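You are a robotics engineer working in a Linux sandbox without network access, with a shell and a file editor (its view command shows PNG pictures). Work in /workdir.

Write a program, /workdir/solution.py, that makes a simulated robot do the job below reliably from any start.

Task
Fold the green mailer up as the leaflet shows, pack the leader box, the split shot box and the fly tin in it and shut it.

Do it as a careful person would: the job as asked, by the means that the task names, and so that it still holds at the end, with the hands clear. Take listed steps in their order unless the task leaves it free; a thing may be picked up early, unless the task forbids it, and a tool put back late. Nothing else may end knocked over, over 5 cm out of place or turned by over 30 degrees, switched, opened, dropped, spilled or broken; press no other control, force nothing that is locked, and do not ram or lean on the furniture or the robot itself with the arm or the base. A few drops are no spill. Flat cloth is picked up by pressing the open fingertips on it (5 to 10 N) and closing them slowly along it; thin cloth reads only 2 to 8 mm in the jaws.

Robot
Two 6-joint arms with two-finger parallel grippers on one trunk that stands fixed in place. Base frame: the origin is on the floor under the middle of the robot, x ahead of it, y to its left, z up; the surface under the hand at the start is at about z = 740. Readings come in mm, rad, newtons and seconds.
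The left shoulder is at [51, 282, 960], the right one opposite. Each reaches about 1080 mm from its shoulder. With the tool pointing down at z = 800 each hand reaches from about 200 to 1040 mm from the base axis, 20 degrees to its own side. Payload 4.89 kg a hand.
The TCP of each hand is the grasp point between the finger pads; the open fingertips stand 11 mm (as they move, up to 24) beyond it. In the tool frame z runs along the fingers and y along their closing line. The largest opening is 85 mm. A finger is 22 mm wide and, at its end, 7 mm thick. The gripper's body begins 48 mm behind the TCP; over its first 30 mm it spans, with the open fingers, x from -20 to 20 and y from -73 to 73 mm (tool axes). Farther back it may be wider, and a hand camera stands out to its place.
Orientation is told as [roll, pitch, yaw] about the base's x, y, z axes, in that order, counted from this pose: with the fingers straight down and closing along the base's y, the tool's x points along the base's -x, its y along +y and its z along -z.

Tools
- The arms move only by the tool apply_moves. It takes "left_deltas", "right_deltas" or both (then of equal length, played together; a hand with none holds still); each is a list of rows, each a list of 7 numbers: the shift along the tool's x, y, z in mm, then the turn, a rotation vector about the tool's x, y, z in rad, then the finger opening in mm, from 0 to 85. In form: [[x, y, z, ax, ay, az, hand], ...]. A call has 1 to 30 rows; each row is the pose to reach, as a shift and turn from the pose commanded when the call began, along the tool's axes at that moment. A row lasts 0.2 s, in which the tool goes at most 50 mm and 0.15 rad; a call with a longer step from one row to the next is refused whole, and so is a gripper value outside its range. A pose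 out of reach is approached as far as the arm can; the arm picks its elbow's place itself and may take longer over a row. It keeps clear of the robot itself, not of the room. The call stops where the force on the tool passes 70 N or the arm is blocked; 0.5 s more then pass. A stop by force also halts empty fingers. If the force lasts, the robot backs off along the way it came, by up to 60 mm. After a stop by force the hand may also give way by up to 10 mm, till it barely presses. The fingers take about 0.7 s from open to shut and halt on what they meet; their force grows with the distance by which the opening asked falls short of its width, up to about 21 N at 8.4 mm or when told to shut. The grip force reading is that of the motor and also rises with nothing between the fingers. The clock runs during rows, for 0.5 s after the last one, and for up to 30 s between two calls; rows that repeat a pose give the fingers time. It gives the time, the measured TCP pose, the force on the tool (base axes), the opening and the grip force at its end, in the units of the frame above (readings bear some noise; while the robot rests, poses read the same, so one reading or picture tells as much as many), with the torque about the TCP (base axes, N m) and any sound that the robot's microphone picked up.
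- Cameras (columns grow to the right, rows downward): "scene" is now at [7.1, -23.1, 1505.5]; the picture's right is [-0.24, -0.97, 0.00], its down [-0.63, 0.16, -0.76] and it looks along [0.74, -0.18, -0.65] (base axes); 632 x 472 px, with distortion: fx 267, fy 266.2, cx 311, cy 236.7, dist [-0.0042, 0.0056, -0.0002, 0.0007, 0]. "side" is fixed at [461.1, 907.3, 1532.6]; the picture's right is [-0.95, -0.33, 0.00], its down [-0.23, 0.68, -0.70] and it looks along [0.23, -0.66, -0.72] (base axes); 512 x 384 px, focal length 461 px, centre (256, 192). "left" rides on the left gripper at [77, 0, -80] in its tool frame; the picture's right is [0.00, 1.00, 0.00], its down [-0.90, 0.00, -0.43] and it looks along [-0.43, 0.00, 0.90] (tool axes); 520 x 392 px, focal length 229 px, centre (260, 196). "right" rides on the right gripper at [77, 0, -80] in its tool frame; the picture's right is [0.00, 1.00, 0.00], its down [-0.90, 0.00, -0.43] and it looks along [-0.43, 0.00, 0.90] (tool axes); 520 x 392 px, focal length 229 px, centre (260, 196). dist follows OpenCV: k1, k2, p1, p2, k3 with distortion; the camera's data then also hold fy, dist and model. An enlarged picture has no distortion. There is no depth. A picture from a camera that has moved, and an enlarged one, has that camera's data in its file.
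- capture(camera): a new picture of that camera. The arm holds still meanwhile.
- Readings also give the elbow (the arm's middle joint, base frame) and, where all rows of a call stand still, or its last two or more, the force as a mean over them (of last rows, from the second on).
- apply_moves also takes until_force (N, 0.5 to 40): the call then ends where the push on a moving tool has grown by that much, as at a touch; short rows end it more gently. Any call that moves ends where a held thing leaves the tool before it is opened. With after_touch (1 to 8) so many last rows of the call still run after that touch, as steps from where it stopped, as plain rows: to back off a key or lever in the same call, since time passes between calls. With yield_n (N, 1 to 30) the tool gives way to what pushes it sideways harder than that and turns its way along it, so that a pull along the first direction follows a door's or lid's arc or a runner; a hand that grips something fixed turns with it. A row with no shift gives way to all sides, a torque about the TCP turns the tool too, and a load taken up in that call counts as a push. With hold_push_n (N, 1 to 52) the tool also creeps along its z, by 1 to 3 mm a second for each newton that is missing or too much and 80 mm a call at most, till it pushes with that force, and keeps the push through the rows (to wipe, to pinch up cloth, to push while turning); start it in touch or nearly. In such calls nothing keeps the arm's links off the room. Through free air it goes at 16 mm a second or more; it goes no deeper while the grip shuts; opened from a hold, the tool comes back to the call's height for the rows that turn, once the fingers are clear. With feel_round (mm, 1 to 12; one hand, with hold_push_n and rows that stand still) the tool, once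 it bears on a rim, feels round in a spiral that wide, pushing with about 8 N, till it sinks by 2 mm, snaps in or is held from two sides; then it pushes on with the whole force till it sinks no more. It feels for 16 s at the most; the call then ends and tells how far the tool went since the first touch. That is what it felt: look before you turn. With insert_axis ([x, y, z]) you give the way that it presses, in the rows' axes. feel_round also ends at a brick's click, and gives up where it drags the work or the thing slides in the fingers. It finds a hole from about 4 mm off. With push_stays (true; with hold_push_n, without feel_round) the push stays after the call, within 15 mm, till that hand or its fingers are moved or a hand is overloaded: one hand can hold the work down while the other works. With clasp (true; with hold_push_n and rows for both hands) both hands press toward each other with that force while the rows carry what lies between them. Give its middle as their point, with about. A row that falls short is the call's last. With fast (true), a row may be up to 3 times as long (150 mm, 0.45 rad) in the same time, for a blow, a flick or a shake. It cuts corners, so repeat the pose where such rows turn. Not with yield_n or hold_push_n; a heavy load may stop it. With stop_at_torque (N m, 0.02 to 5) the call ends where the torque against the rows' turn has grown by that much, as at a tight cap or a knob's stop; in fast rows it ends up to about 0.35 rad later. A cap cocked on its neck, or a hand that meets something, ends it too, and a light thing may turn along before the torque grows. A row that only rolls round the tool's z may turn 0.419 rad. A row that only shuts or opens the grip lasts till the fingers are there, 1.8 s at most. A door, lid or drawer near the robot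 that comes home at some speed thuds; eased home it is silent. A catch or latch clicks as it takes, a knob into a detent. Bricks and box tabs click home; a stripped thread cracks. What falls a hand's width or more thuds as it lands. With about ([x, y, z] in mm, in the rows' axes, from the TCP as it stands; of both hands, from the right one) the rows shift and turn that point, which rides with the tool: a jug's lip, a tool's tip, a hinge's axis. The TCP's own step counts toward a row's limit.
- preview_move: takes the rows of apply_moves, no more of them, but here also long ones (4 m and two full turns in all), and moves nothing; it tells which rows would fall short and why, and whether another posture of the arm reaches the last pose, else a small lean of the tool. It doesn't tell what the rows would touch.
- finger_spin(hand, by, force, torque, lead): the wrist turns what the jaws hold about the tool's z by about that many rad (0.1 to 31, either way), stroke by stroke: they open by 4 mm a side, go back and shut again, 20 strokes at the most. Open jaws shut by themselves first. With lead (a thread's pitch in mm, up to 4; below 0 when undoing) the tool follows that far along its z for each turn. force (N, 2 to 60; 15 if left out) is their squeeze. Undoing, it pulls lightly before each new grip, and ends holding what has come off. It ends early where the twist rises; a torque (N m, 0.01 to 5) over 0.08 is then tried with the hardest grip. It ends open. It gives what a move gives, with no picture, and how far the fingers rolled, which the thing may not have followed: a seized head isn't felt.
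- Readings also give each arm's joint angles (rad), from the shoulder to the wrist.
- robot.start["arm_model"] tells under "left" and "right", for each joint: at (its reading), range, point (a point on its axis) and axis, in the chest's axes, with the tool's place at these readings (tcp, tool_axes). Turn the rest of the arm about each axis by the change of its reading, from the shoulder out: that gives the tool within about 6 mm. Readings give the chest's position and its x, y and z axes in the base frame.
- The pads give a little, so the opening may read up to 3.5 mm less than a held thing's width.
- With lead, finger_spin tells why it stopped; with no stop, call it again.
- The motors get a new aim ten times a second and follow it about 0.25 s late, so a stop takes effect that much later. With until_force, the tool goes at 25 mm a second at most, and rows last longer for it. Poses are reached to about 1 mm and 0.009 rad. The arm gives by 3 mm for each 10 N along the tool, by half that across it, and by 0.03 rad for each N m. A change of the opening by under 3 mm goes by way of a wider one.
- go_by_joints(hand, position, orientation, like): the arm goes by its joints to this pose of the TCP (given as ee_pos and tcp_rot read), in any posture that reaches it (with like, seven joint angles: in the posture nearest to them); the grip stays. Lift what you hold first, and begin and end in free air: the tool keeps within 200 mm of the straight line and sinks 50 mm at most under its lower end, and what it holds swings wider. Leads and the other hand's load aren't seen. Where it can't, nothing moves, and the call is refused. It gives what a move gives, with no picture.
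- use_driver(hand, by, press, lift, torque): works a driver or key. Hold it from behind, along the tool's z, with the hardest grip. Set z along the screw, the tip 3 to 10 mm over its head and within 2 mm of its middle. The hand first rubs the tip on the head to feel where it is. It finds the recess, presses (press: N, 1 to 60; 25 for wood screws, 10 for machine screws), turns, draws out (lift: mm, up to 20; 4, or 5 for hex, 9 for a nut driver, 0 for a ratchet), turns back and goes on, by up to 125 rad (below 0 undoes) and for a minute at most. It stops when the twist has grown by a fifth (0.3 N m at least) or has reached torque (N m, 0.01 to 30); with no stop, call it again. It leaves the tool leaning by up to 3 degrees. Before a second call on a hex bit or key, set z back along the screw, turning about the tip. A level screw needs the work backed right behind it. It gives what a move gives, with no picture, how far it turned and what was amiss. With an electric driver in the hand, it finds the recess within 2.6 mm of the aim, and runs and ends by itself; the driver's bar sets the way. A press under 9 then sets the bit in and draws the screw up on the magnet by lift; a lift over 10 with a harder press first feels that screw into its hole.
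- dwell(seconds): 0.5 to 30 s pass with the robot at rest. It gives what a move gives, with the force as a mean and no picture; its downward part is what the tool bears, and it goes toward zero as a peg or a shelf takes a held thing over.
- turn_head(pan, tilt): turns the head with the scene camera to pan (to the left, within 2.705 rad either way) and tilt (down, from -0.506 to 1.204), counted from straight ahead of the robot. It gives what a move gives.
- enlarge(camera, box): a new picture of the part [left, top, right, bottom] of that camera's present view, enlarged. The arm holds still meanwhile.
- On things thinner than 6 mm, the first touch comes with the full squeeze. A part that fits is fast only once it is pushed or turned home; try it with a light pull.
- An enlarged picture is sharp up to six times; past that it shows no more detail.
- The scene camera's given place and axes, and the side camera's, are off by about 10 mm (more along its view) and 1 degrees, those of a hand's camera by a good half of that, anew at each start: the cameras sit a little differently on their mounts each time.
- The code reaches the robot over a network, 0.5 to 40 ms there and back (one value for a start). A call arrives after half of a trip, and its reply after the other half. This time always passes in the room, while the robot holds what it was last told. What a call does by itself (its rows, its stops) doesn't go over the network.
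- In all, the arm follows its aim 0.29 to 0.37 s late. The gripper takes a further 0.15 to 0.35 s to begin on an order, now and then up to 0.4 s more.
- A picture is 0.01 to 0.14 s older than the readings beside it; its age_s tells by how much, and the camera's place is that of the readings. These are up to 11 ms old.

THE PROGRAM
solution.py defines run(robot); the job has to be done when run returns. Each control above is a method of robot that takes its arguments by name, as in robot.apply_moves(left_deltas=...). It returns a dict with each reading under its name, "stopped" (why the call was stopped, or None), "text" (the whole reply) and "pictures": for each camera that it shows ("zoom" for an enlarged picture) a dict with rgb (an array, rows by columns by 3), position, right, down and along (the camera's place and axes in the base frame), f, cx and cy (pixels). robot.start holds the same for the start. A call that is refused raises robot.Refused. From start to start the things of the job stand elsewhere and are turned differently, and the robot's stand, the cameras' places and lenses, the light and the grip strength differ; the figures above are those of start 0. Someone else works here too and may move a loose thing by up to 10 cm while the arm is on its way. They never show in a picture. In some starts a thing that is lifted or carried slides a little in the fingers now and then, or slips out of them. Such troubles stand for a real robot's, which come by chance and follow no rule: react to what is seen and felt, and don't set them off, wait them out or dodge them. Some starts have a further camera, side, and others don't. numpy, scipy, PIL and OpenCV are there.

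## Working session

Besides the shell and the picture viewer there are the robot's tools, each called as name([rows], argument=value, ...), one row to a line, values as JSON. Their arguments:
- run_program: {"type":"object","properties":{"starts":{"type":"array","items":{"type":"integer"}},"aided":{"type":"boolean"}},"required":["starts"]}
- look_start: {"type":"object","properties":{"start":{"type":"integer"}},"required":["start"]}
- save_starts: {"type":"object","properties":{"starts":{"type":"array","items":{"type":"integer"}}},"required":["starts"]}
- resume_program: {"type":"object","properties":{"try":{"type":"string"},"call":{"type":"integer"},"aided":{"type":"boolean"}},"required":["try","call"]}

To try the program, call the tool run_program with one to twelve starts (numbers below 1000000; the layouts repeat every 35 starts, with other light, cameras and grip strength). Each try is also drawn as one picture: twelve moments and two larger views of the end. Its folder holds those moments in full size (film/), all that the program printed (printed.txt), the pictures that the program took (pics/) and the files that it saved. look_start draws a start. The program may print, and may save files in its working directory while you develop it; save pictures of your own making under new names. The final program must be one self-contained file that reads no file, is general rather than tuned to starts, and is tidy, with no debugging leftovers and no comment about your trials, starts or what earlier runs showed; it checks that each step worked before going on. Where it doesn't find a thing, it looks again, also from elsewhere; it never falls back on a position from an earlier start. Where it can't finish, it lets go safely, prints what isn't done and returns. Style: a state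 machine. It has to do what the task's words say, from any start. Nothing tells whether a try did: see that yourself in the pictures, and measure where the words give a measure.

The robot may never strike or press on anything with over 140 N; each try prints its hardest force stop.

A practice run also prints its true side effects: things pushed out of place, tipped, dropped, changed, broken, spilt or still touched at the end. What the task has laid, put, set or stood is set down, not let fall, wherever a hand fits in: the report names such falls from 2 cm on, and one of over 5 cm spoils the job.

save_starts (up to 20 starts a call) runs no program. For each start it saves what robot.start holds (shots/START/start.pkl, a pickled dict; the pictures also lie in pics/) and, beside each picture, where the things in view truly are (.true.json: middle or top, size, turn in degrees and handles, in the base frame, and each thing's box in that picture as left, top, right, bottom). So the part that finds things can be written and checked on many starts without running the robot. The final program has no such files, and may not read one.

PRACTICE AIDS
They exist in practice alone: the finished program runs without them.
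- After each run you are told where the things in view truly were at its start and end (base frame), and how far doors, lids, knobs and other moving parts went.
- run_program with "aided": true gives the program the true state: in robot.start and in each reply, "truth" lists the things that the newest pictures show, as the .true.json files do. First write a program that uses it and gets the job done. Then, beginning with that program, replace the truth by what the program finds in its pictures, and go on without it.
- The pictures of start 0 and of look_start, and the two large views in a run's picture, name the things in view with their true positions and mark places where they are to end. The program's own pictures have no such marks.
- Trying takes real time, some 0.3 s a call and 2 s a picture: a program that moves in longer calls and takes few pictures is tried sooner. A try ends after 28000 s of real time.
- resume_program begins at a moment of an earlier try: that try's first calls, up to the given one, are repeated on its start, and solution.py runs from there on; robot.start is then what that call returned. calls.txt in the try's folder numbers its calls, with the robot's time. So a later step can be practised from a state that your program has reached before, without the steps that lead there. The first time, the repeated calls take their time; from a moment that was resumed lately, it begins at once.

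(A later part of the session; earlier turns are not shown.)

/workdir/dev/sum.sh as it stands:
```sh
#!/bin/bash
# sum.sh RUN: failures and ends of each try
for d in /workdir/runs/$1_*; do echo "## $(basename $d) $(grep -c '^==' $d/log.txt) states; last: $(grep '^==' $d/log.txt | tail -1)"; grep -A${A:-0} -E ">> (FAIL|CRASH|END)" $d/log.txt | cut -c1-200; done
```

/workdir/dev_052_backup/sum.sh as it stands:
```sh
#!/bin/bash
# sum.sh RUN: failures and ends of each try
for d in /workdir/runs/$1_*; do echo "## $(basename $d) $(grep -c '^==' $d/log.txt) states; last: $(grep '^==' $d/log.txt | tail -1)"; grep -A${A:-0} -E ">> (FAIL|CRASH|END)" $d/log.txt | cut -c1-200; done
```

run_program(starts=[9019,5007,128,1001,7013,120,138], aided=true)

```text
start 9019: the program ran to its end; ended at 176 s after 91 calls; force stops 0; side effects: none; picture: runs/056_start9019/film.png
truly, at the start (base frame, mm): green mailer middle [544.0, 1.0, 741.0], turned -82.0 degrees; leader box middle [688.0, -179.0, 748.0], turned 113.0 degrees; green mailer inside top [548.0, 1.0, 743.0], turned -82.0 degrees; split shot box middle [504.0, -317.0, 748.0], turned 64.0 degrees; fly tin middle [630.0, 387.0, 749.0], turned -95.0 degrees; green mailer left wall top middle [522.0, 164.0, 741.0], turned to -0.0 degrees (shut 90.0, open 0.0); green mailer left inner wall middle [517.0, 198.0, 741.0], turned to -0.0 degrees (shut 90.0, open 0.0); green mailer left back ear middle [609.0, 128.0, 741.0], turned to 0.0 degrees (shut 90.0, open 0.0); green mailer left outer wall middle [526.0, 129.0, 741.0], turned to -0.0 degrees (shut 90.0, open 0.0); green mailer left lid wing middle [692.0, 132.0, 741.0], turned to 0.0 degrees (shut 90.0, open 0.0); green mailer left front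 ear middle [447.0, 106.0, 741.0], turned to -0.0 degrees (shut 90.0, open 0.0); green mailer right inner wall middle [572.0, -196.0, 741.0], turned to -0.0 degrees (shut 90.0, open 0.0); green mailer right wall top middle [567.0, -163.0, 741.0], turned to -0.0 degrees (shut 90.0, open 0.0); green mailer right back ear middle [641.0, -105.0, 741.0], turned to 0.0 degrees (shut 90.0, open 0.0); green mailer back wall middle [627.0, 12.0, 741.0], turned to -0.0 degrees (shut 90.0, open 0.0); green mailer right outer wall middle [562.0, -128.0, 741.0], turned to -0.0 degrees (shut 90.0, open 0.0)
truly, at the end (base frame, mm): green mailer middle [564.0, 20.0, 742.0], turned -89.0 degrees; leader box middle [687.0, -320.0, 748.0], turned 180.0 degrees; green mailer inside top [568.0, 20.0, 743.0], turned -89.0 degrees; split shot box middle [504.0, -317.0, 748.0], turned 64.0 degrees; fly tin middle [630.0, 387.0, 749.0], turned -95.0 degrees; green mailer right front ear middle [509.0, -98.0, 771.0], turned to -9.8 degrees (shut 90.0, open 0.0); green mailer left front ear middle [505.0, 136.0, 771.0], turned to -9.8 degrees (shut 90.0, open 0.0); green mailer right inner wall middle [568.0, -179.0, 742.0], turned to 0.0 degrees (shut 90.0, open 0.0); green mailer right wall top middle [567.0, -145.0, 742.0], turned to 0.0 degrees (shut 90.0, open 0.0); green mailer left inner wall middle [561.0, 219.0, 742.0], turned to -0.0 degrees (shut 90.0, open 0.0); green mailer left wall top middle [561.0, 185.0, 742.0], turned to -0.0 degrees (shut 90.0, open 0.0); green mailer right outer wall middle [567.0, -110.0, 742.0], turned to 0.0 degrees (shut 90.0, open 0.0); green mailer left outer wall middle [562.0, 150.0, 742.0], turned to 0.0 degrees (shut 90.0, open 0.0); green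 mailer front wall middle [510.0, 19.0, 773.0], turned to 85.7 degrees (shut 90.0, open 0.0); green mailer right back ear middle [648.0, -96.0, 742.0], turned to 0.0 degrees (shut 90.0, open 0.0); green mailer left back ear middle [644.0, 139.0, 742.0], turned to 0.0 degrees (shut 90.0, open 0.0)
truly, parts that move: green mailer left wall top turns from 90 (shut) to 0 (open) degrees: -0 at the start, -0 to -0 on the way, -0 at the end; green mailer left inner wall turns from 90 (shut) to 0 (open) degrees: -0 at the start, -0 to -0 on the way, -0 at the end; green mailer left back ear turns from 90 (shut) to 0 (open) degrees: 0 at the start, 0 to 0.1 on the way, 0 at the end; green mailer left outer wall turns from 90 (shut) to 0 (open) degrees: -0 at the start, -0 to -0 on the way, 0 at the end; green mailer left lid wing turns from 90 (shut) to 0 (open) degrees: 0 at the start, 0 to 0 on the way, 0 at the end; green mailer left front ear turns from 90 (shut) to 0 (open) degrees: -0 at the start, -22.9 to -0 on the way, -9.8 at the end; green mailer right inner wall turns from 90 (shut) to 0 (open) degrees: -0 at the start, -0 to -0 on the way, 0 at the end; green mailer right wall top turns from 90 (shut) to 0 (open) degrees: -0 at the start, -0 to -0 on the way, 0 at the end

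start 5007: the program ran to its end; ended at 254 s after 122 calls; force stops 0; side effects: none; picture: runs/056_start5007/film.png
truly, at the start (base frame, mm): green mailer middle [805.0, -32.0, 741.0], turned 80.0 degrees; leader box middle [713.0, -408.0, 748.0], turned -128.0 degrees; green mailer inside top [801.0, -32.0, 743.0], turned 80.0 degrees; split shot box middle [834.0, -323.0, 748.0], turned 2.0 degrees; fly tin middle [583.0, 183.0, 749.0], turned 17.0 degrees; green mailer right lid wing middle [662.0, 104.0, 741.0], turned to 0.0 degrees (shut 90.0, open 0.0); green mailer tuck flap middle [566.0, 9.0, 741.0], turned to -0.0 degrees (shut 90.0, open 0.0); green mailer right back ear middle [744.0, 97.0, 741.0], turned to 0.0 degrees (shut 90.0, open 0.0); green mailer lid middle [642.0, -4.0, 741.0], turned to -0.0 degrees (shut 90.0, open 0.0); green mailer back wall middle [723.0, -18.0, 741.0], turned to -0.0 degrees (shut 90.0, open 0.0); green mailer left inner wall middle [770.0, -228.0, 741.0], turned to -0.0 degrees (shut 90.0, open 0.0); green mailer left wall top middle [776.0, -195.0, 741.0], turned to -0.0 degrees (shut 90.0, open 0.0); green mailer left back ear middle [704.0, -134.0, 741.0], turned to 0.0 degrees (shut 90.0, open 0.0); green mailer right outer wall middle [827.0, 96.0, 741.0], turned to -0.0 degrees (shut 90.0, open 0.0); green mailer right wall top middle [833.0, 130.0, 741.0], turned to -0.0 degrees (shut 90.0, open 0.0); green mailer left lid wing middle [624.0, -113.0, 741.0], turned to 0.0 degrees (shut 90.0, open 0.0)
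truly, at the end (base frame, mm): green mailer middle [635.0, 0.0, 742.0], turned -89.0 degrees; leader box middle [713.0, -408.0, 748.0], turned -128.0 degrees; green mailer inside top [639.0, 0.0, 743.0], turned -89.0 degrees; split shot box middle [850.0, -388.0, 748.0], turned 0.0 degrees; fly tin middle [610.0, 340.0, 749.0], turned 17.0 degrees; green mailer right front ear middle [578.0, -117.0, 771.0], turned to -10.6 degrees (shut 90.0, open 0.0); green mailer left front ear middle [576.0, 117.0, 771.0], turned to -10.6 degrees (shut 90.0, open 0.0); green mailer right inner wall middle [637.0, -198.0, 742.0], turned to -0.0 degrees (shut 90.0, open 0.0); green mailer left inner wall middle [632.0, 199.0, 742.0], turned to -0.0 degrees (shut 90.0, open 0.0); green mailer right wall top middle [636.0, -165.0, 742.0], turned to -0.0 degrees (shut 90.0, open 0.0); green mailer left wall top middle [633.0, 165.0, 742.0], turned to 0.1 degrees (shut 90.0, open 0.0); green mailer right outer wall middle [636.0, -130.0, 742.0], turned to 0.0 degrees (shut 90.0, open 0.0); green mailer left outer wall middle [633.0, 130.0, 742.0], turned to 0.0 degrees (shut 90.0, open 0.0); green mailer front wall middle [581.0, 0.0, 773.0], turned to 85.9 degrees (shut 90.0, open 0.0); green mailer right back ear middle [717.0, -116.0, 742.0], turned to 0.0 degrees (shut 90.0, open 0.0); green mailer left back ear middle [715.0, 119.0, 742.0], turned to 0.3 degrees (shut 90.0, open 0.0)
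truly, parts that move: green mailer right lid wing turns from 90 (shut) to 0 (open) degrees: 0 at the start, 0 to 0 on the way, 0 at the end; green mailer tuck flap turns from 90 (shut) to 0 (open) degrees: -0 at the start, -0 to -0 on the way, 0 at the end; green mailer right back ear turns from 90 (shut) to 0 (open) degrees: 0 at the start, 0 to 0 on the way, 0 at the end; green mailer lid turns from 90 (shut) to 0 (open) degrees: -0 at the start, -0 to -0 on the way, -0 at the end; green mailer back wall turns from 90 (shut) to 0 (open) degrees: -0 at the start, -0 to -0 on the way, 0 at the end; green mailer left inner wall turns from 90 (shut) to 0 (open) degrees: -0 at the start, -0 to -0 on the way, -0 at the end; green mailer left wall top turns from 90 (shut) to 0 (open) degrees: -0 at the start, -0 to 0.1 on the way, 0.1 at the end; green mailer left back ear turns from 90 (shut) to 0 (open) degrees: 0 at the start, 0 to 0.3 on the way, 0.3 at the end

start 128: the program ran to its end; ended at 201 s after 101 calls; force stops 0; side effects: none; picture: runs/056_start128/film.png
truly, at the start (base frame, mm): green mailer middle [631.0, 25.0, 741.0], turned -18.0 degrees; leader box middle [725.0, -244.0, 748.0], turned 116.0 degrees; green mailer inside top [632.0, 28.0, 743.0], turned -18.0 degrees; split shot box middle [831.0, -344.0, 748.0], turned -173.0 degrees; fly tin middle [616.0, 413.0, 749.0], turned -51.0 degrees; green mailer tuck flap middle [707.0, 254.0, 741.0], turned to -0.0 degrees (shut 90.0, open 0.0); green mailer left lid wing middle [578.0, 215.0, 741.0], turned to 0.0 degrees (shut 90.0, open 0.0); green mailer lid middle [683.0, 181.0, 741.0], turned to -0.0 degrees (shut 90.0, open 0.0); green mailer back wall middle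 [657.0, 103.0, 741.0], turned to -0.0 degrees (shut 90.0, open 0.0); green mailer left back ear middle [545.0, 139.0, 741.0], turned to 0.0 degrees (shut 90.0, open 0.0); green mailer right lid wing middle [787.0, 146.0, 741.0], turned to 0.0 degrees (shut 90.0, open 0.0); green mailer right front ear middle [716.0, -90.0, 741.0], turned to -0.0 degrees (shut 90.0, open 0.0); green mailer front wall middle [604.0, -54.0, 741.0], turned to 0.0 degrees (shut 90.0, open 0.0); green mailer right back ear middle [768.0, 65.0, 741.0], turned to 0.0 degrees (shut 90.0, open 0.0); green mailer left outer wall middle [507.0, 66.0, 741.0], turned to -0.0 degrees (shut 90.0, open 0.0); green mailer left wall top middle [474.0, 77.0, 741.0], turned to -0.0 degrees (shut 90.0, open 0.0)
truly, at the end (base frame, mm): green mailer middle [630.0, 22.0, 742.0], turned -90.0 degrees; leader box middle [716.0, -320.0, 748.0], turned 180.0 degrees; green mailer inside top [634.0, 22.0, 743.0], turned -90.0 degrees; split shot box middle [831.0, -344.0, 748.0], turned -173.0 degrees; fly tin middle [616.0, 413.0, 749.0], turned -51.0 degrees; green mailer right front ear middle [572.0, -95.0, 771.0], turned to -12.1 degrees (shut 90.0, open 0.0); green mailer left front ear middle [573.0, 139.0, 771.0], turned to -12.1 degrees (shut 90.0, open 0.0); green mailer right inner wall middle [629.0, -177.0, 742.0], turned to 0.0 degrees (shut 90.0, open 0.0); green mailer right wall top middle [629.0, -143.0, 742.0], turned to 0.0 degrees (shut 90.0, open 0.0); green mailer left inner wall middle [631.0, 221.0, 742.0], turned to -0.0 degrees (shut 90.0, open 0.0); green mailer left wall top middle [631.0, 187.0, 742.0], turned to 0.0 degrees (shut 90.0, open 0.0); green mailer right outer wall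 middle [630.0, -108.0, 742.0], turned to 0.0 degrees (shut 90.0, open 0.0); green mailer left outer wall middle [631.0, 152.0, 742.0], turned to 0.0 degrees (shut 90.0, open 0.0); green mailer front wall middle [577.0, 22.0, 773.0], turned to 86.5 degrees (shut 90.0, open 0.0); green mailer right back ear middle [711.0, -96.0, 742.0], turned to 0.0 degrees (shut 90.0, open 0.0); green mailer left back ear middle [712.0, 139.0, 742.0], turned to 0.0 degrees (shut 90.0, open 0.0)
truly, parts that move: green mailer tuck flap turns from 90 (shut) to 0 (open) degrees: -0 at the start, -0 to -0 on the way, 0 at the end; green mailer left lid wing turns from 90 (shut) to 0 (open) degrees: 0 at the start, 0 to 0.1 on the way, 0.1 at the end; green mailer lid turns from 90 (shut) to 0 (open) degrees: -0 at the start, -0 to -0 on the way, -0 at the end; green mailer back wall turns from 90 (shut) to 0 (open) degrees: -0 at the start, -0 to -0 on the way, 0 at the end; green mailer left back ear turns from 90 (shut) to 0 (open) degrees: 0 at the start, 0 to 0.1 on the way, 0 at the end; green mailer right lid wing turns from 90 (shut) to 0 (open) degrees: 0 at the start, 0 to 0 on the way, 0 at the end; green mailer right front ear turns from 90 (shut) to 0 (open) degrees: -0 at the start, -26.4 to -0 on the way, -12.1 at the end; green mailer front wall turns from 90 (shut) to 0 (open) degrees: 0 at the start, 0 to 145.9 on the way, 86.5 at the end

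start 1001: the program ran to its end; ended at 261 s after 129 calls; force stops 1, the hardest at 70 N; side effects: none; picture: runs/056_start1001/film.png
truly, at the start (base frame, mm): green mailer middle [758.0, -212.0, 741.0], turned -65.0 degrees; leader box middle [578.0, -313.0, 748.0], turned 80.0 degrees; green mailer inside top [761.0, -210.0, 743.0], turned -65.0 degrees; split shot box middle [735.0, -455.0, 748.0], turned 26.0 degrees; fly tin middle [630.0, 77.0, 749.0], turned 23.0 degrees; green mailer left inner wall middle [675.0, -31.0, 741.0], turned to -0.0 degrees (shut 90.0, open 0.0); green mailer right front ear middle [733.0, -353.0, 741.0], turned to -0.0 degrees (shut 90.0, open 0.0); green mailer left wall top middle [689.0, -62.0, 741.0], turned to -0.0 degrees (shut 90.0, open 0.0); green mailer left outer wall middle [703.0, -94.0, 741.0], turned to -0.0 degrees (shut 90.0, open 0.0); green mailer left front ear middle [635.0, -139.0, 741.0], turned to -0.0 degrees (shut 90.0, open 0.0); green mailer front wall middle [683.0, -247.0, 741.0], turned to 0.0 degrees (shut 90.0, open 0.0); green mailer right outer wall middle [812.0, -330.0, 741.0], turned to -0.0 degrees (shut 90.0, open 0.0); green mailer right wall top middle [827.0, -362.0, 741.0], turned to -0.0 degrees (shut 90.0, open 0.0); green mailer left back ear middle [783.0, -71.0, 741.0], turned to 0.0 degrees (shut 90.0, open 0.0); green mailer right inner wall middle [841.0, -393.0, 741.0], turned to -0.0 degrees (shut 90.0, open 0.0)
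truly, at the end (base frame, mm): green mailer middle [635.0, -1.0, 742.0], turned -90.0 degrees; leader box middle [613.0, -424.0, 748.0], turned 180.0 degrees; green mailer inside top [639.0, -1.0, 743.0], turned -90.0 degrees; split shot box middle [735.0, -455.0, 748.0], turned 26.0 degrees; fly tin middle [628.0, 340.0, 749.0], turned 33.0 degrees; green mailer right front ear middle [578.0, -119.0, 771.0], turned to -8.6 degrees (shut 90.0, open 0.0); green mailer left front ear middle [578.0, 116.0, 771.0], turned to -8.6 degrees (shut 90.0, open 0.0); green mailer right inner wall middle [635.0, -200.0, 742.0], turned to -0.0 degrees (shut 90.0, open 0.0); green mailer right wall top middle [635.0, -166.0, 742.0], turned to -0.0 degrees (shut 90.0, open 0.0); green mailer left inner wall middle [636.0, 197.0, 742.0], turned to -0.0 degrees (shut 90.0, open 0.0); green mailer left wall top middle [636.0, 164.0, 742.0], turned to 0.0 degrees (shut 90.0, open 0.0); green mailer right outer wall middle [635.0, -131.0, 742.0], turned to 0.1 degrees (shut 90.0, open 0.0); green mailer left outer wall middle [635.0, 129.0, 742.0], turned to 0.1 degrees (shut 90.0, open 0.0); green mailer front wall middle [581.0, -1.0, 773.0], turned to 85.3 degrees (shut 90.0, open 0.0); green mailer right back ear middle [717.0, -119.0, 742.0], turned to 0.1 degrees (shut 90.0, open 0.0); green mailer left back ear middle [717.0, 116.0, 742.0], turned to 0.5 degrees (shut 90.0, open 0.0)
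truly, parts that move: green mailer left inner wall turns from 90 (shut) to 0 (open) degrees: -0 at the start, -0 to -0 on the way, -0 at the end; green mailer right front ear turns from 90 (shut) to 0 (open) degrees: -0 at the start, -21.3 to 0.1 on the way, -8.6 at the end; green mailer left wall top turns from 90 (shut) to 0 (open) degrees: -0 at the start, -0 to 0.1 on the way, 0 at the end; green mailer left outer wall turns from 90 (shut) to 0 (open) degrees: -0 at the start, -0 to 0.4 on the way, 0.1 at the end; green mailer left front ear turns from 90 (shut) to 0 (open) degrees: -0 at the start, -21.3 to -0 on the way, -8.6 at the end; green mailer front wall turns from 90 (shut) to 0 (open) degrees: 0 at the start, 0 to 144.1 on the way, 85.3 at the end; green mailer right outer wall turns from 90 (shut) to 0 (open) degrees: -0 at the start, -0 to 0.2 on the way, 0.1 at the end; green mailer right wall top turns from 90 (shut) to 0 (open) degrees: -0 at the start, -0 to -0 on the way, -0 at the end
Could not raise the front wall: the front wall does not come up off the table.

start 7013: the program ran to its end; ended at 174 s after 93 calls; force stops 0; side effects: none; picture: runs/056_start7013/film.png
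truly, at the start (base frame, mm): green mailer middle [684.0, -109.0, 741.0], turned -145.0 degrees; leader box middle [544.0, -482.0, 748.0], turned -9.0 degrees; green mailer inside top [687.0, -113.0, 743.0], turned -145.0 degrees; split shot box middle [786.0, -548.0, 748.0], turned 166.0 degrees; fly tin middle [535.0, 153.0, 749.0], turned -132.0 degrees; green mailer front wall middle [637.0, -42.0, 741.0], turned to 0.0 degrees (shut 90.0, open 0.0); green mailer right front ear middle [541.0, -111.0, 741.0], turned to -0.0 degrees (shut 90.0, open 0.0); green mailer left front ear middle [733.0, 25.0, 741.0], turned to -0.0 degrees (shut 90.0, open 0.0); green mailer right outer wall middle [578.0, -184.0, 741.0], turned to -0.0 degrees (shut 90.0, open 0.0); green mailer left outer wall middle [791.0, -35.0, 741.0], turned to -0.0 degrees (shut 90.0, open 0.0); green mailer right lid wing middle [689.0, -307.0, 741.0], turned to 0.0 degrees (shut 90.0, open 0.0); green mailer right wall top middle [550.0, -205.0, 741.0], turned to -0.0 degrees (shut 90.0, open 0.0); green mailer left wall top middle [819.0, -14.0, 741.0], turned to -0.0 degrees (shut 90.0, open 0.0); green mailer right inner wall middle [522.0, -224.0, 741.0], turned to -0.0 degrees (shut 90.0, open 0.0); green mailer right back ear middle [635.0, -244.0, 741.0], turned to 0.0 degrees (shut 90.0, open 0.0); green mailer back wall middle [732.0, -177.0, 741.0], turned to -0.0 degrees (shut 90.0, open 0.0)
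truly, at the end (base frame, mm): green mailer middle [584.0, -55.0, 742.0], turned -92.0 degrees; leader box middle [544.0, -482.0, 748.0], turned -9.0 degrees; green mailer inside top [588.0, -55.0, 743.0], turned -92.0 degrees; split shot box middle [786.0, -548.0, 748.0], turned 166.0 degrees; fly tin middle [560.0, 288.0, 749.0], turned -132.0 degrees; green mailer right front ear middle [524.0, -171.0, 771.0], turned to -10.1 degrees (shut 90.0, open 0.0); green mailer left front ear middle [530.0, 63.0, 771.0], turned to -10.1 degrees (shut 90.0, open 0.0); green mailer right inner wall middle [579.0, -254.0, 742.0], turned to 0.0 degrees (shut 90.0, open 0.0); green mailer right wall top middle [580.0, -220.0, 742.0], turned to 0.0 degrees (shut 90.0, open 0.0); green mailer left inner wall middle [590.0, 144.0, 742.0], turned to 0.0 degrees (shut 90.0, open 0.0); green mailer left wall top middle [589.0, 110.0, 742.0], turned to 0.0 degrees (shut 90.0, open 0.0); green mailer right outer wall middle [581.0, -185.0, 742.0], turned to 0.1 degrees (shut 90.0, open 0.0); green mailer left outer wall middle [588.0, 75.0, 742.0], turned to 0.0 degrees (shut 90.0, open 0.0); green mailer front wall middle [531.0, -54.0, 773.0], turned to 85.8 degrees (shut 90.0, open 0.0); green mailer right back ear middle [663.0, -175.0, 742.0], turned to 0.0 degrees (shut 90.0, open 0.0); green mailer left back ear middle [669.0, 60.0, 742.0], turned to 0.0 degrees (shut 90.0, open 0.0)
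truly, parts that move: green mailer front wall turns from 90 (shut) to 0 (open) degrees: 0 at the start, 0 to 144.9 on the way, 85.8 at the end; green mailer right front ear turns from 90 (shut) to 0 (open) degrees: -0 at the start, -23.6 to -0 on the way, -10.1 at the end; green mailer left front ear turns from 90 (shut) to 0 (open) degrees: -0 at the start, -23.6 to 0.1 on the way, -10.1 at the end; green mailer right outer wall turns from 90 (shut) to 0 (open) degrees: -0 at the start, -0 to 0.1 on the way, 0.1 at the end; green mailer left outer wall turns from 90 (shut) to 0 (open) degrees: -0 at the start, -0 to -0 on the way, 0 at the end; green mailer right lid wing turns from 90 (shut) to 0 (open) degrees: 0 at the start, 0 to 0 on the way, 0 at the end; green mailer right wall top turns from 90 (shut) to 0 (open) degrees: -0 at the start, -0 to -0 on the way, 0 at the end; green mailer left wall top turns from 90 (shut) to 0 (open) degrees: -0 at the start, -0 to -0 on the way, 0 at the end

start 120: the program ran to its end; ended at 171 s after 91 calls; force stops 0; side effects: none; picture: runs/056_start120/film.png
truly, at the start (base frame, mm): green mailer middle [666.0, -58.0, 741.0], turned -102.0 degrees; leader box middle [815.0, -301.0, 748.0], turned 52.0 degrees; green mailer inside top [670.0, -59.0, 743.0], turned -102.0 degrees; split shot box middle [925.0, -334.0, 748.0], turned -27.0 degrees; fly tin middle [710.0, 382.0, 749.0], turned -134.0 degrees; green mailer right inner wall middle [626.0, -253.0, 741.0], turned to -0.0 degrees (shut 90.0, open 0.0); green mailer right wall top middle [633.0, -220.0, 741.0], turned to -0.0 degrees (shut 90.0, open 0.0); green mailer right outer wall middle [640.0, -186.0, 741.0], turned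 to -0.0 degrees (shut 90.0, open 0.0); green mailer left front ear middle [610.0, 73.0, 741.0], turned to -0.0 degrees (shut 90.0, open 0.0); green mailer right front ear middle [562.0, -157.0, 741.0], turned to -0.0 degrees (shut 90.0, open 0.0); green mailer right back ear middle [722.0, -190.0, 741.0], turned to 0.0 degrees (shut 90.0, open 0.0); green mailer left inner wall middle [706.0, 137.0, 741.0], turned to -0.0 degrees (shut 90.0, open 0.0); green mailer left wall top middle [699.0, 103.0, 741.0], turned to -0.0 degrees (shut 90.0, open 0.0); green mailer left outer wall middle [692.0, 69.0, 741.0], turned to -0.0 degrees (shut 90.0, open 0.0); green mailer front wall middle [585.0, -42.0, 741.0], turned to 0.0 degrees (shut 90.0, open 0.0); green mailer right lid wing middle [805.0, -199.0, 741.0], turned to 0.0 degrees (shut 90.0, open 0.0)
truly, at the end (base frame, mm): green mailer middle [676.0, 0.0, 742.0], turned -91.0 degrees; leader box middle [808.0, -341.0, 748.0], turned 0.0 degrees; green mailer inside top [680.0, 0.0, 743.0], turned -91.0 degrees; split shot box middle [925.0, -334.0, 748.0], turned -27.0 degrees; fly tin middle [710.0, 382.0, 749.0], turned -134.0 degrees; green mailer right front ear middle [618.0, -117.0, 771.0], turned to -10.1 degrees (shut 90.0, open 0.0); green mailer left front ear middle [620.0, 117.0, 771.0], turned to -10.1 degrees (shut 90.0, open 0.0); green mailer right inner wall middle [675.0, -199.0, 742.0], turned to -0.0 degrees (shut 90.0, open 0.0); green mailer right wall top middle [675.0, -165.0, 742.0], turned to -0.0 degrees (shut 90.0, open 0.0); green mailer left wall top middle [678.0, 165.0, 742.0], turned to 0.0 degrees (shut 90.0, open 0.0); green mailer left inner wall middle [678.0, 198.0,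 742.0], turned to 0.0 degrees (shut 90.0, open 0.0); green mailer right outer wall middle [675.0, -130.0, 742.0], turned to 0.1 degrees (shut 90.0, open 0.0); green mailer left outer wall middle [678.0, 130.0, 742.0], turned to 0.0 degrees (shut 90.0, open 0.0); green mailer front wall middle [623.0, 0.0, 773.0], turned to 85.8 degrees (shut 90.0, open 0.0); green mailer right back ear middle [757.0, -119.0, 742.0], turned to 0.0 degrees (shut 90.0, open 0.0); green mailer left back ear middle [759.0, 116.0, 742.0], turned to 0.0 degrees (shut 90.0, open 0.0)
truly, parts that move: green mailer right inner wall turns from 90 (shut) to 0 (open) degrees: -0 at the start, -0 to -0 on the way, -0 at the end; green mailer right wall top turns from 90 (shut) to 0 (open) degrees: -0 at the start, -0 to -0 on the way, -0 at the end; green mailer right outer wall turns from 90 (shut) to 0 (open) degrees: -0 at the start, -0 to 0.1 on the way, 0.1 at the end; green mailer left front ear turns from 90 (shut) to 0 (open) degrees: -0 at the start, -23.4 to 0.1 on the way, -10.1 at the end; green mailer right front ear turns from 90 (shut) to 0 (open) degrees: -0 at the start, -23.4 to -0 on the way, -10.1 at the end; green mailer right back ear turns from 90 (shut) to 0 (open) degrees: 0 at the start, 0 to 0 on the way, 0 at the end; green mailer left inner wall turns from 90 (shut) to 0 (open) degrees: -0 at the start, -0 to -0 on the way, 0 at the end; green mailer left wall top turns from 90 (shut) to 0 (open) degrees: -0 at the start, -0 to -0 on the way, 0 at the end

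start 138: the program ran to its end; ended at 213 s after 111 calls; force stops 0; side effects: none; picture: runs/056_start138/film.png
truly, at the start (base frame, mm): green mailer middle [812.0, -54.0, 741.0], turned 37.0 degrees; leader box middle [739.0, -436.0, 748.0], turned 46.0 degrees; green mailer inside top [809.0, -51.0, 743.0], turned 37.0 degrees; split shot box middle [752.0, -327.0, 748.0], turned 67.0 degrees; fly tin middle [663.0, 251.0, 749.0], turned -17.0 degrees; green mailer tuck flap middle [664.0, 138.0, 741.0], turned to -0.0 degrees (shut 90.0, open 0.0); green mailer lid middle [712.0, 76.0, 741.0], turned to -0.0 degrees (shut 90.0, open 0.0); green mailer left lid wing middle [624.0, 9.0, 741.0], turned to 0.0 degrees (shut 90.0, open 0.0); green mailer right lid wing middle [799.0, 143.0, 741.0], turned to 0.0 degrees (shut 90.0, open 0.0); green mailer back wall middle [761.0, 12.0, 741.0], turned to -0.0 degrees (shut 90.0, open 0.0); green mailer left inner wall middle [654.0, -175.0, 741.0], turned to -0.0 degrees (shut 90.0, open 0.0); green mailer left back ear middle [669.0, -61.0, 741.0], turned to 0.0 degrees (shut 90.0, open 0.0); green mailer left wall top middle [681.0, -155.0, 741.0], turned to -0.0 degrees (shut 90.0, open 0.0); green mailer right back ear middle [855.0, 82.0, 741.0], turned to 0.0 degrees (shut 90.0, open 0.0); green mailer left front ear middle [768.0, -190.0, 741.0], turned to -0.0 degrees (shut 90.0, open 0.0); green mailer left outer wall middle [709.0, -133.0, 741.0], turned to -0.0 degrees (shut 90.0, open 0.0)
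truly, at the end (base frame, mm): green mailer middle [683.0, 0.0, 742.0], turned -89.0 degrees; leader box middle [739.0, -436.0, 748.0], turned 46.0 degrees; green mailer inside top [687.0, 0.0, 743.0], turned -89.0 degrees; split shot box middle [752.0, -327.0, 748.0], turned 67.0 degrees; fly tin middle [664.0, 340.0, 749.0], turned -27.0 degrees; green mailer right front ear middle [627.0, -118.0, 771.0], turned to -10.6 degrees (shut 90.0, open 0.0); green mailer left front ear middle [624.0, 116.0, 771.0], turned to -10.6 degrees (shut 90.0, open 0.0); green mailer right inner wall middle [686.0, -199.0, 742.0], turned to -0.0 degrees (shut 90.0, open 0.0); green mailer right wall top middle [685.0, -165.0, 742.0], turned to -0.0 degrees (shut 90.0, open 0.0); green mailer left inner wall middle [680.0, 199.0, 742.0], turned to 0.0 degrees (shut 90.0, open 0.0); green mailer left wall top middle [681.0, 165.0, 742.0], turned to 0.1 degrees (shut 90.0, open 0.0); green mailer right outer wall middle [685.0, -130.0, 742.0], turned to 0.0 degrees (shut 90.0, open 0.0); green mailer left outer wall middle [681.0, 130.0, 742.0], turned to 0.0 degrees (shut 90.0, open 0.0); green mailer front wall middle [629.0, -1.0, 773.0], turned to 86.0 degrees (shut 90.0, open 0.0); green mailer right back ear middle [766.0, -116.0, 742.0], turned to 0.0 degrees (shut 90.0, open 0.0); green mailer left back ear middle [763.0, 119.0, 742.0], turned to 0.0 degrees (shut 90.0, open 0.0)
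truly, parts that move: green mailer tuck flap turns from 90 (shut) to 0 (open) degrees: -0 at the start, -0 to -0 on the way, 0 at the end; green mailer lid turns from 90 (shut) to 0 (open) degrees: -0 at the start, -0 to -0 on the way, -0 at the end; green mailer left lid wing turns from 90 (shut) to 0 (open) degrees: 0 at the start, 0 to 0 on the way, 0 at the end; green mailer right lid wing turns from 90 (shut) to 0 (open) degrees: 0 at the start, 0 to 0 on the way, 0 at the end; green mailer back wall turns from 90 (shut) to 0 (open) degrees: -0 at the start, -0 to -0 on the way, 0 at the end; green mailer left inner wall turns from 90 (shut) to 0 (open) degrees: -0 at the start, -0 to -0 on the way, 0 at the end; green mailer left back ear turns from 90 (shut) to 0 (open) degrees: 0 at the start, -0.1 to 0 on the way, 0 at the end; green mailer left wall top turns from 90 (shut) to 0 (open) degrees: -0 at the start, -0 to 0.1 on the way, 0.1 at the end
```

```bash
cd /workdir; dev/sum.sh 056; for d in runs/056_*; do echo $d; grep -E ">>  mounts|short" $d/log.txt | cut -c12-230; grep -A5 "== slide" $d/log.txt | grep -E "^ [0-9]+ t" | awk 'NR%5==0' | cut -c1-130; done
```

```text
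## 056_start1001 15 states; last: == raise the back wall call 129
>> FAIL raise the front wall : the front wall does not come up off the table
## 056_start120 11 states; last: == raise the back wall call 91
## 056_start128 13 states; last: == raise the back wall call 101
## 056_start138 15 states; last: == raise the back wall call 111
## 056_start5007 15 states; last: == raise the back wall call 122
## 056_start7013 11 states; last: == raise the back wall call 93
## 056_start9019 11 states; last: == raise the back wall call 91
runs/056_start1001
0.99 0.85 [ 758. -205.  -65.] [-6.8  3.   0.2] s[-0. 12. -9.] l[0. 0. 0.] r[-0.  3.  2.] [ 28. -48.] [ 27. -50.]
0.88 0.92 0.98 0.90 0.99 0.99 0.94 0.86 0.92 [ 757. -212.  -65.] [-0.5 -1.  -0.2] s[ 3. 16. -6.] l[0. 4. 1.] r[-7.  4.  2.] [ 28. -48.] [ 27. -50.] [ 27. -53.]
0.89 0.93 0.91 0.91 0.89 0.95 0.93 0.90 0.90 [631.  -1. -90.] [ 0.4 -0.7  0.3] s[ 2. 16. -5.] l[-1.  3.  1.] r[-7.  4.  2.] [ 28. -48.] [ 27. -50.] [ 27. -53.]
 61 t121 L(-147,71,2.1)g0 fL(-1,-2,6) R(150,-69,0.0)g0 | M=(689,-122,-83,0)
runs/056_start120
0.94 0.64 [ 665.  -64. -102.] [ 6.1  0.7 -0. ] s[  2. -13. -18.] l[0. 0. 0.] r[ 1. -7.  9.] [ 29. -52.] [ 32. -57.]
0.89 0.99 0.98 0.89 1.00 0.99 0.98 0.89 1.00 [ 666.  -59. -102.] [0.6 0.3 0.5] s[  0. -19. -13.] l[2. 4. 2.] r[ 7. -6.  9.] [ 29. -52.] [ 32. -57.] [ 27. -50.]
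0.89 0.95 0.94 0.90 0.89 0.99 0.95 0.90 0.95 [675.  -1. -90.] [ 0.1  0.4 -0.3] s[ -2. -20. -13.] l[2. 4. 2.] r[ 7. -7.  9.] [ 29. -52.] [ 32. -57.] [ 27. -50.]
 47 t85 L(-150,-64,0.1)g0 fL(2,-0,3) R(148,68,0.8)g0 | M=(675,-1,-90,0)
runs/056_start128
0.97 0.82 [628.  32. -18.] [-4.7  5.8  0.5] s[-3.  2.  8.] l[-1.  1. -1.] r[0. 0. 0.] [ 31. -55.] [ 31. -56.]
0.98 0.94 0.94 0.97 1.00 0.97 0.88 0.98 0.93 [631.  25. -18.] [ 0.   0.5 -0.3] s[-1.  4. 12.] l[-7.  4. -0.] r[ 5.  4. -0.] [ 31. -55.] [ 31. -56.] [ 25. -50.]
0.88 0.90 0.87 0.91 0.89 0.90 0.87 0.90 0.90 [629.  22. -90.] [-0.2  0.9  0.2] s[-1.  3. 13.] l[-6.  4. -0.] r[5. 3. 0.] [ 31. -55.] [ 31. -56.] [ 25. -50.]
 47 t90 L(-94,218,0.1)g0 R(153,-72,0.2)g0 fR(1,2,4) | M=(609,45,-60,0)
 57 t118 L(-148,64,0.4)g0 R(151,-64,0.2)g0 fR(-2,-0,3) | M=(628,22,-90,0)
runs/056_start138
0.95 0.80 [811. -49.  37.] [2.4 5.  0. ] s[-0.  4. -8.] l[0. 0. 0.] r[-0. -4. 11.] [ 32. -57.] [ 31. -54.]
0.90 0.94 0.88 0.94 0.95 0.99 0.99 0.93 0.94 [811. -55.  37.] [-1.5  0.3  0.2] s[ 2.  4. -4.] l[-3.  1.  8.] r[-3. -4. 12.] [ 32. -57.] [ 31. -54.] [ 36. -57.]
0.89 0.95 0.95 0.91 0.93 0.97 0.96 0.89 0.94 [681.   1. -89.] [ 0.3 -0.9 -0.3] s[ 3.  4. -3.] l[-4.  1.  9.] r[-2. -5. 12.] [ 32. -57.] [ 31. -54.] [ 36. -57.]
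 47 t83 L(108,210,0.0)g0 fL(-0,2,3) R(-153,-60,0.0)g0 fR(1,-4,6) | M=(758,-38,5,0)
 57 t108 L(-147,69,2.8)g0 fL(-0,-4,8) R(154,-80,0.4)g0 | M=(723,-13,-57,0)
 67 t131 L(-148,65,0.2)g0 fL(-2,1,3) R(148,-72,0.2)g0 fR(-1,0,2) | M=(682,1,-89,0)
runs/056_start5007
0.93 0.81 [802. -27.  80.] [ 4.5  3.5 -0.2] s[-0.  2. 22.] l[0. 0. 0.] r[-0. -2.  2.] [ 30. -56.] [ 35. -57.]
0.88 1.00 0.94 0.88 0.99 0.99 0.98 0.88 0.99 [804. -32.  80.] [-0.5  0.9 -0.1] s[ 1.  1. 29.] l[ -0.   3. -25.] r[-4.  1.  3.] [ 30. -56.] [ 35. -57.] [ 33. -59.]
0.88 0.92 0.89 0.89 0.92 0.96 0.95 0.89 0.91 [633.   1. -89.] [-0.9 -0.6 -0.5] s[ 1.  3. 30.] l[ -0.   1. -24.] r[-4. -0.  4.] [ 30. -56.] [ 35. -57.] [ 33. -59.]
 65 t124 L(108,212,0.2)g0 fL(-1,2,3) R(-154,-65,0.1)g0 | M=(778,-106,51,0)
 76 t158 L(-154,73,0.0)g0 fL(-0,-2,4) R(154,-69,0.1)g0 | M=(713,-104,-51,0)
runs/056_start7013
0.86 0.78 [ 682. -116. -145.] [ 5.3  3.9 -0.2] s[ 1.  4. -4.] l[0. 0. 0.] r[ 1.  2. -2.] [ 29. -47.] [ 32. -49.]
0.91 0.94 0.89 0.92 1.00 0.97 0.97 0.91 0.90 [ 685. -109. -145.] [-0.6  0.6  0.2] s[-0.  8.  3.] l[ 1. -9.  3.] r[ 6.  5. -2.] [ 29. -47.] [ 32. -49.] [ 29. -48.]
0.89 0.98 0.97 0.88 0.93 0.90 0.85 0.89 0.89 [584. -55. -91.] [-0.8  0.6 -0.2] s[-1.  7.  3.] l[ 0. -8.  4.] r[ 6.  5. -1.] [ 29. -47.] [ 32. -49.] [ 29. -48.]
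 47 t84 L(-152,-69,0.3)g0 fL(-1,1,4) R(152,70,0.2)g0 | M=(640,-146,-111,0)
runs/056_start9019
0.95 0.86 [543.   2. -82.] [-1.1 -1.4 -0.1] s[-6.  0.  5.] l[0. 0. 0.] r[-2. -2.  3.] [ 24. -42.] [ 28. -47.]
0.90 1.00 0.98 0.89 1.00 0.99 0.97 0.88 1.00 [545.   1. -82.] [-0.3  0.8 -0.1] s[-8.  1.  9.] l[-2.  1. 12.] r[-4.  1.  5.] [ 24. -42.] [ 28. -47.] [ 27. -43.]
0.89 0.97 0.96 0.89 0.92 0.96 0.94 0.88 0.92 [562.  21. -89.] [-0.8  0.3 -0.1] s[-8.  2.  9.] l[-2. -0. 12.] r[-5.  0.  5.] [ 24. -42.] [ 28. -47.] [ 27. -43.]
 47 t87 L(-148,71,0.2)g0 R(148,-63,0.1)g0 | M=(562,20,-89,0)
```

```bash
cd /workdir; ls dev; wc -l dev/p[0-9]_*.py
```

```text
chk.py
e1.py
e10.py
e11.py
e12.py
e13.py
e14.py
e2.py
e3.py
e4.py
e5.py
e6.py
e7.py
e8.py
e9.py
final_054.py
last.sh
lay.py
ld.py
lib0.py
lib1.py
mk.sh
ortho.py
p1_core.py
p2_eyes.py
p3_bench.py
p4_job.py
run_a.txt
run_b.txt
shim.py
sum.sh
t1.py
t2.py
t3.py
tile.py
x1.py
x2.py
x3.py
x4.py
x5.py
  291 dev/p1_core.py
  393 dev/p2_eyes.py
  153 dev/p3_bench.py
  838 dev/p4_job.py
 1675 total
```

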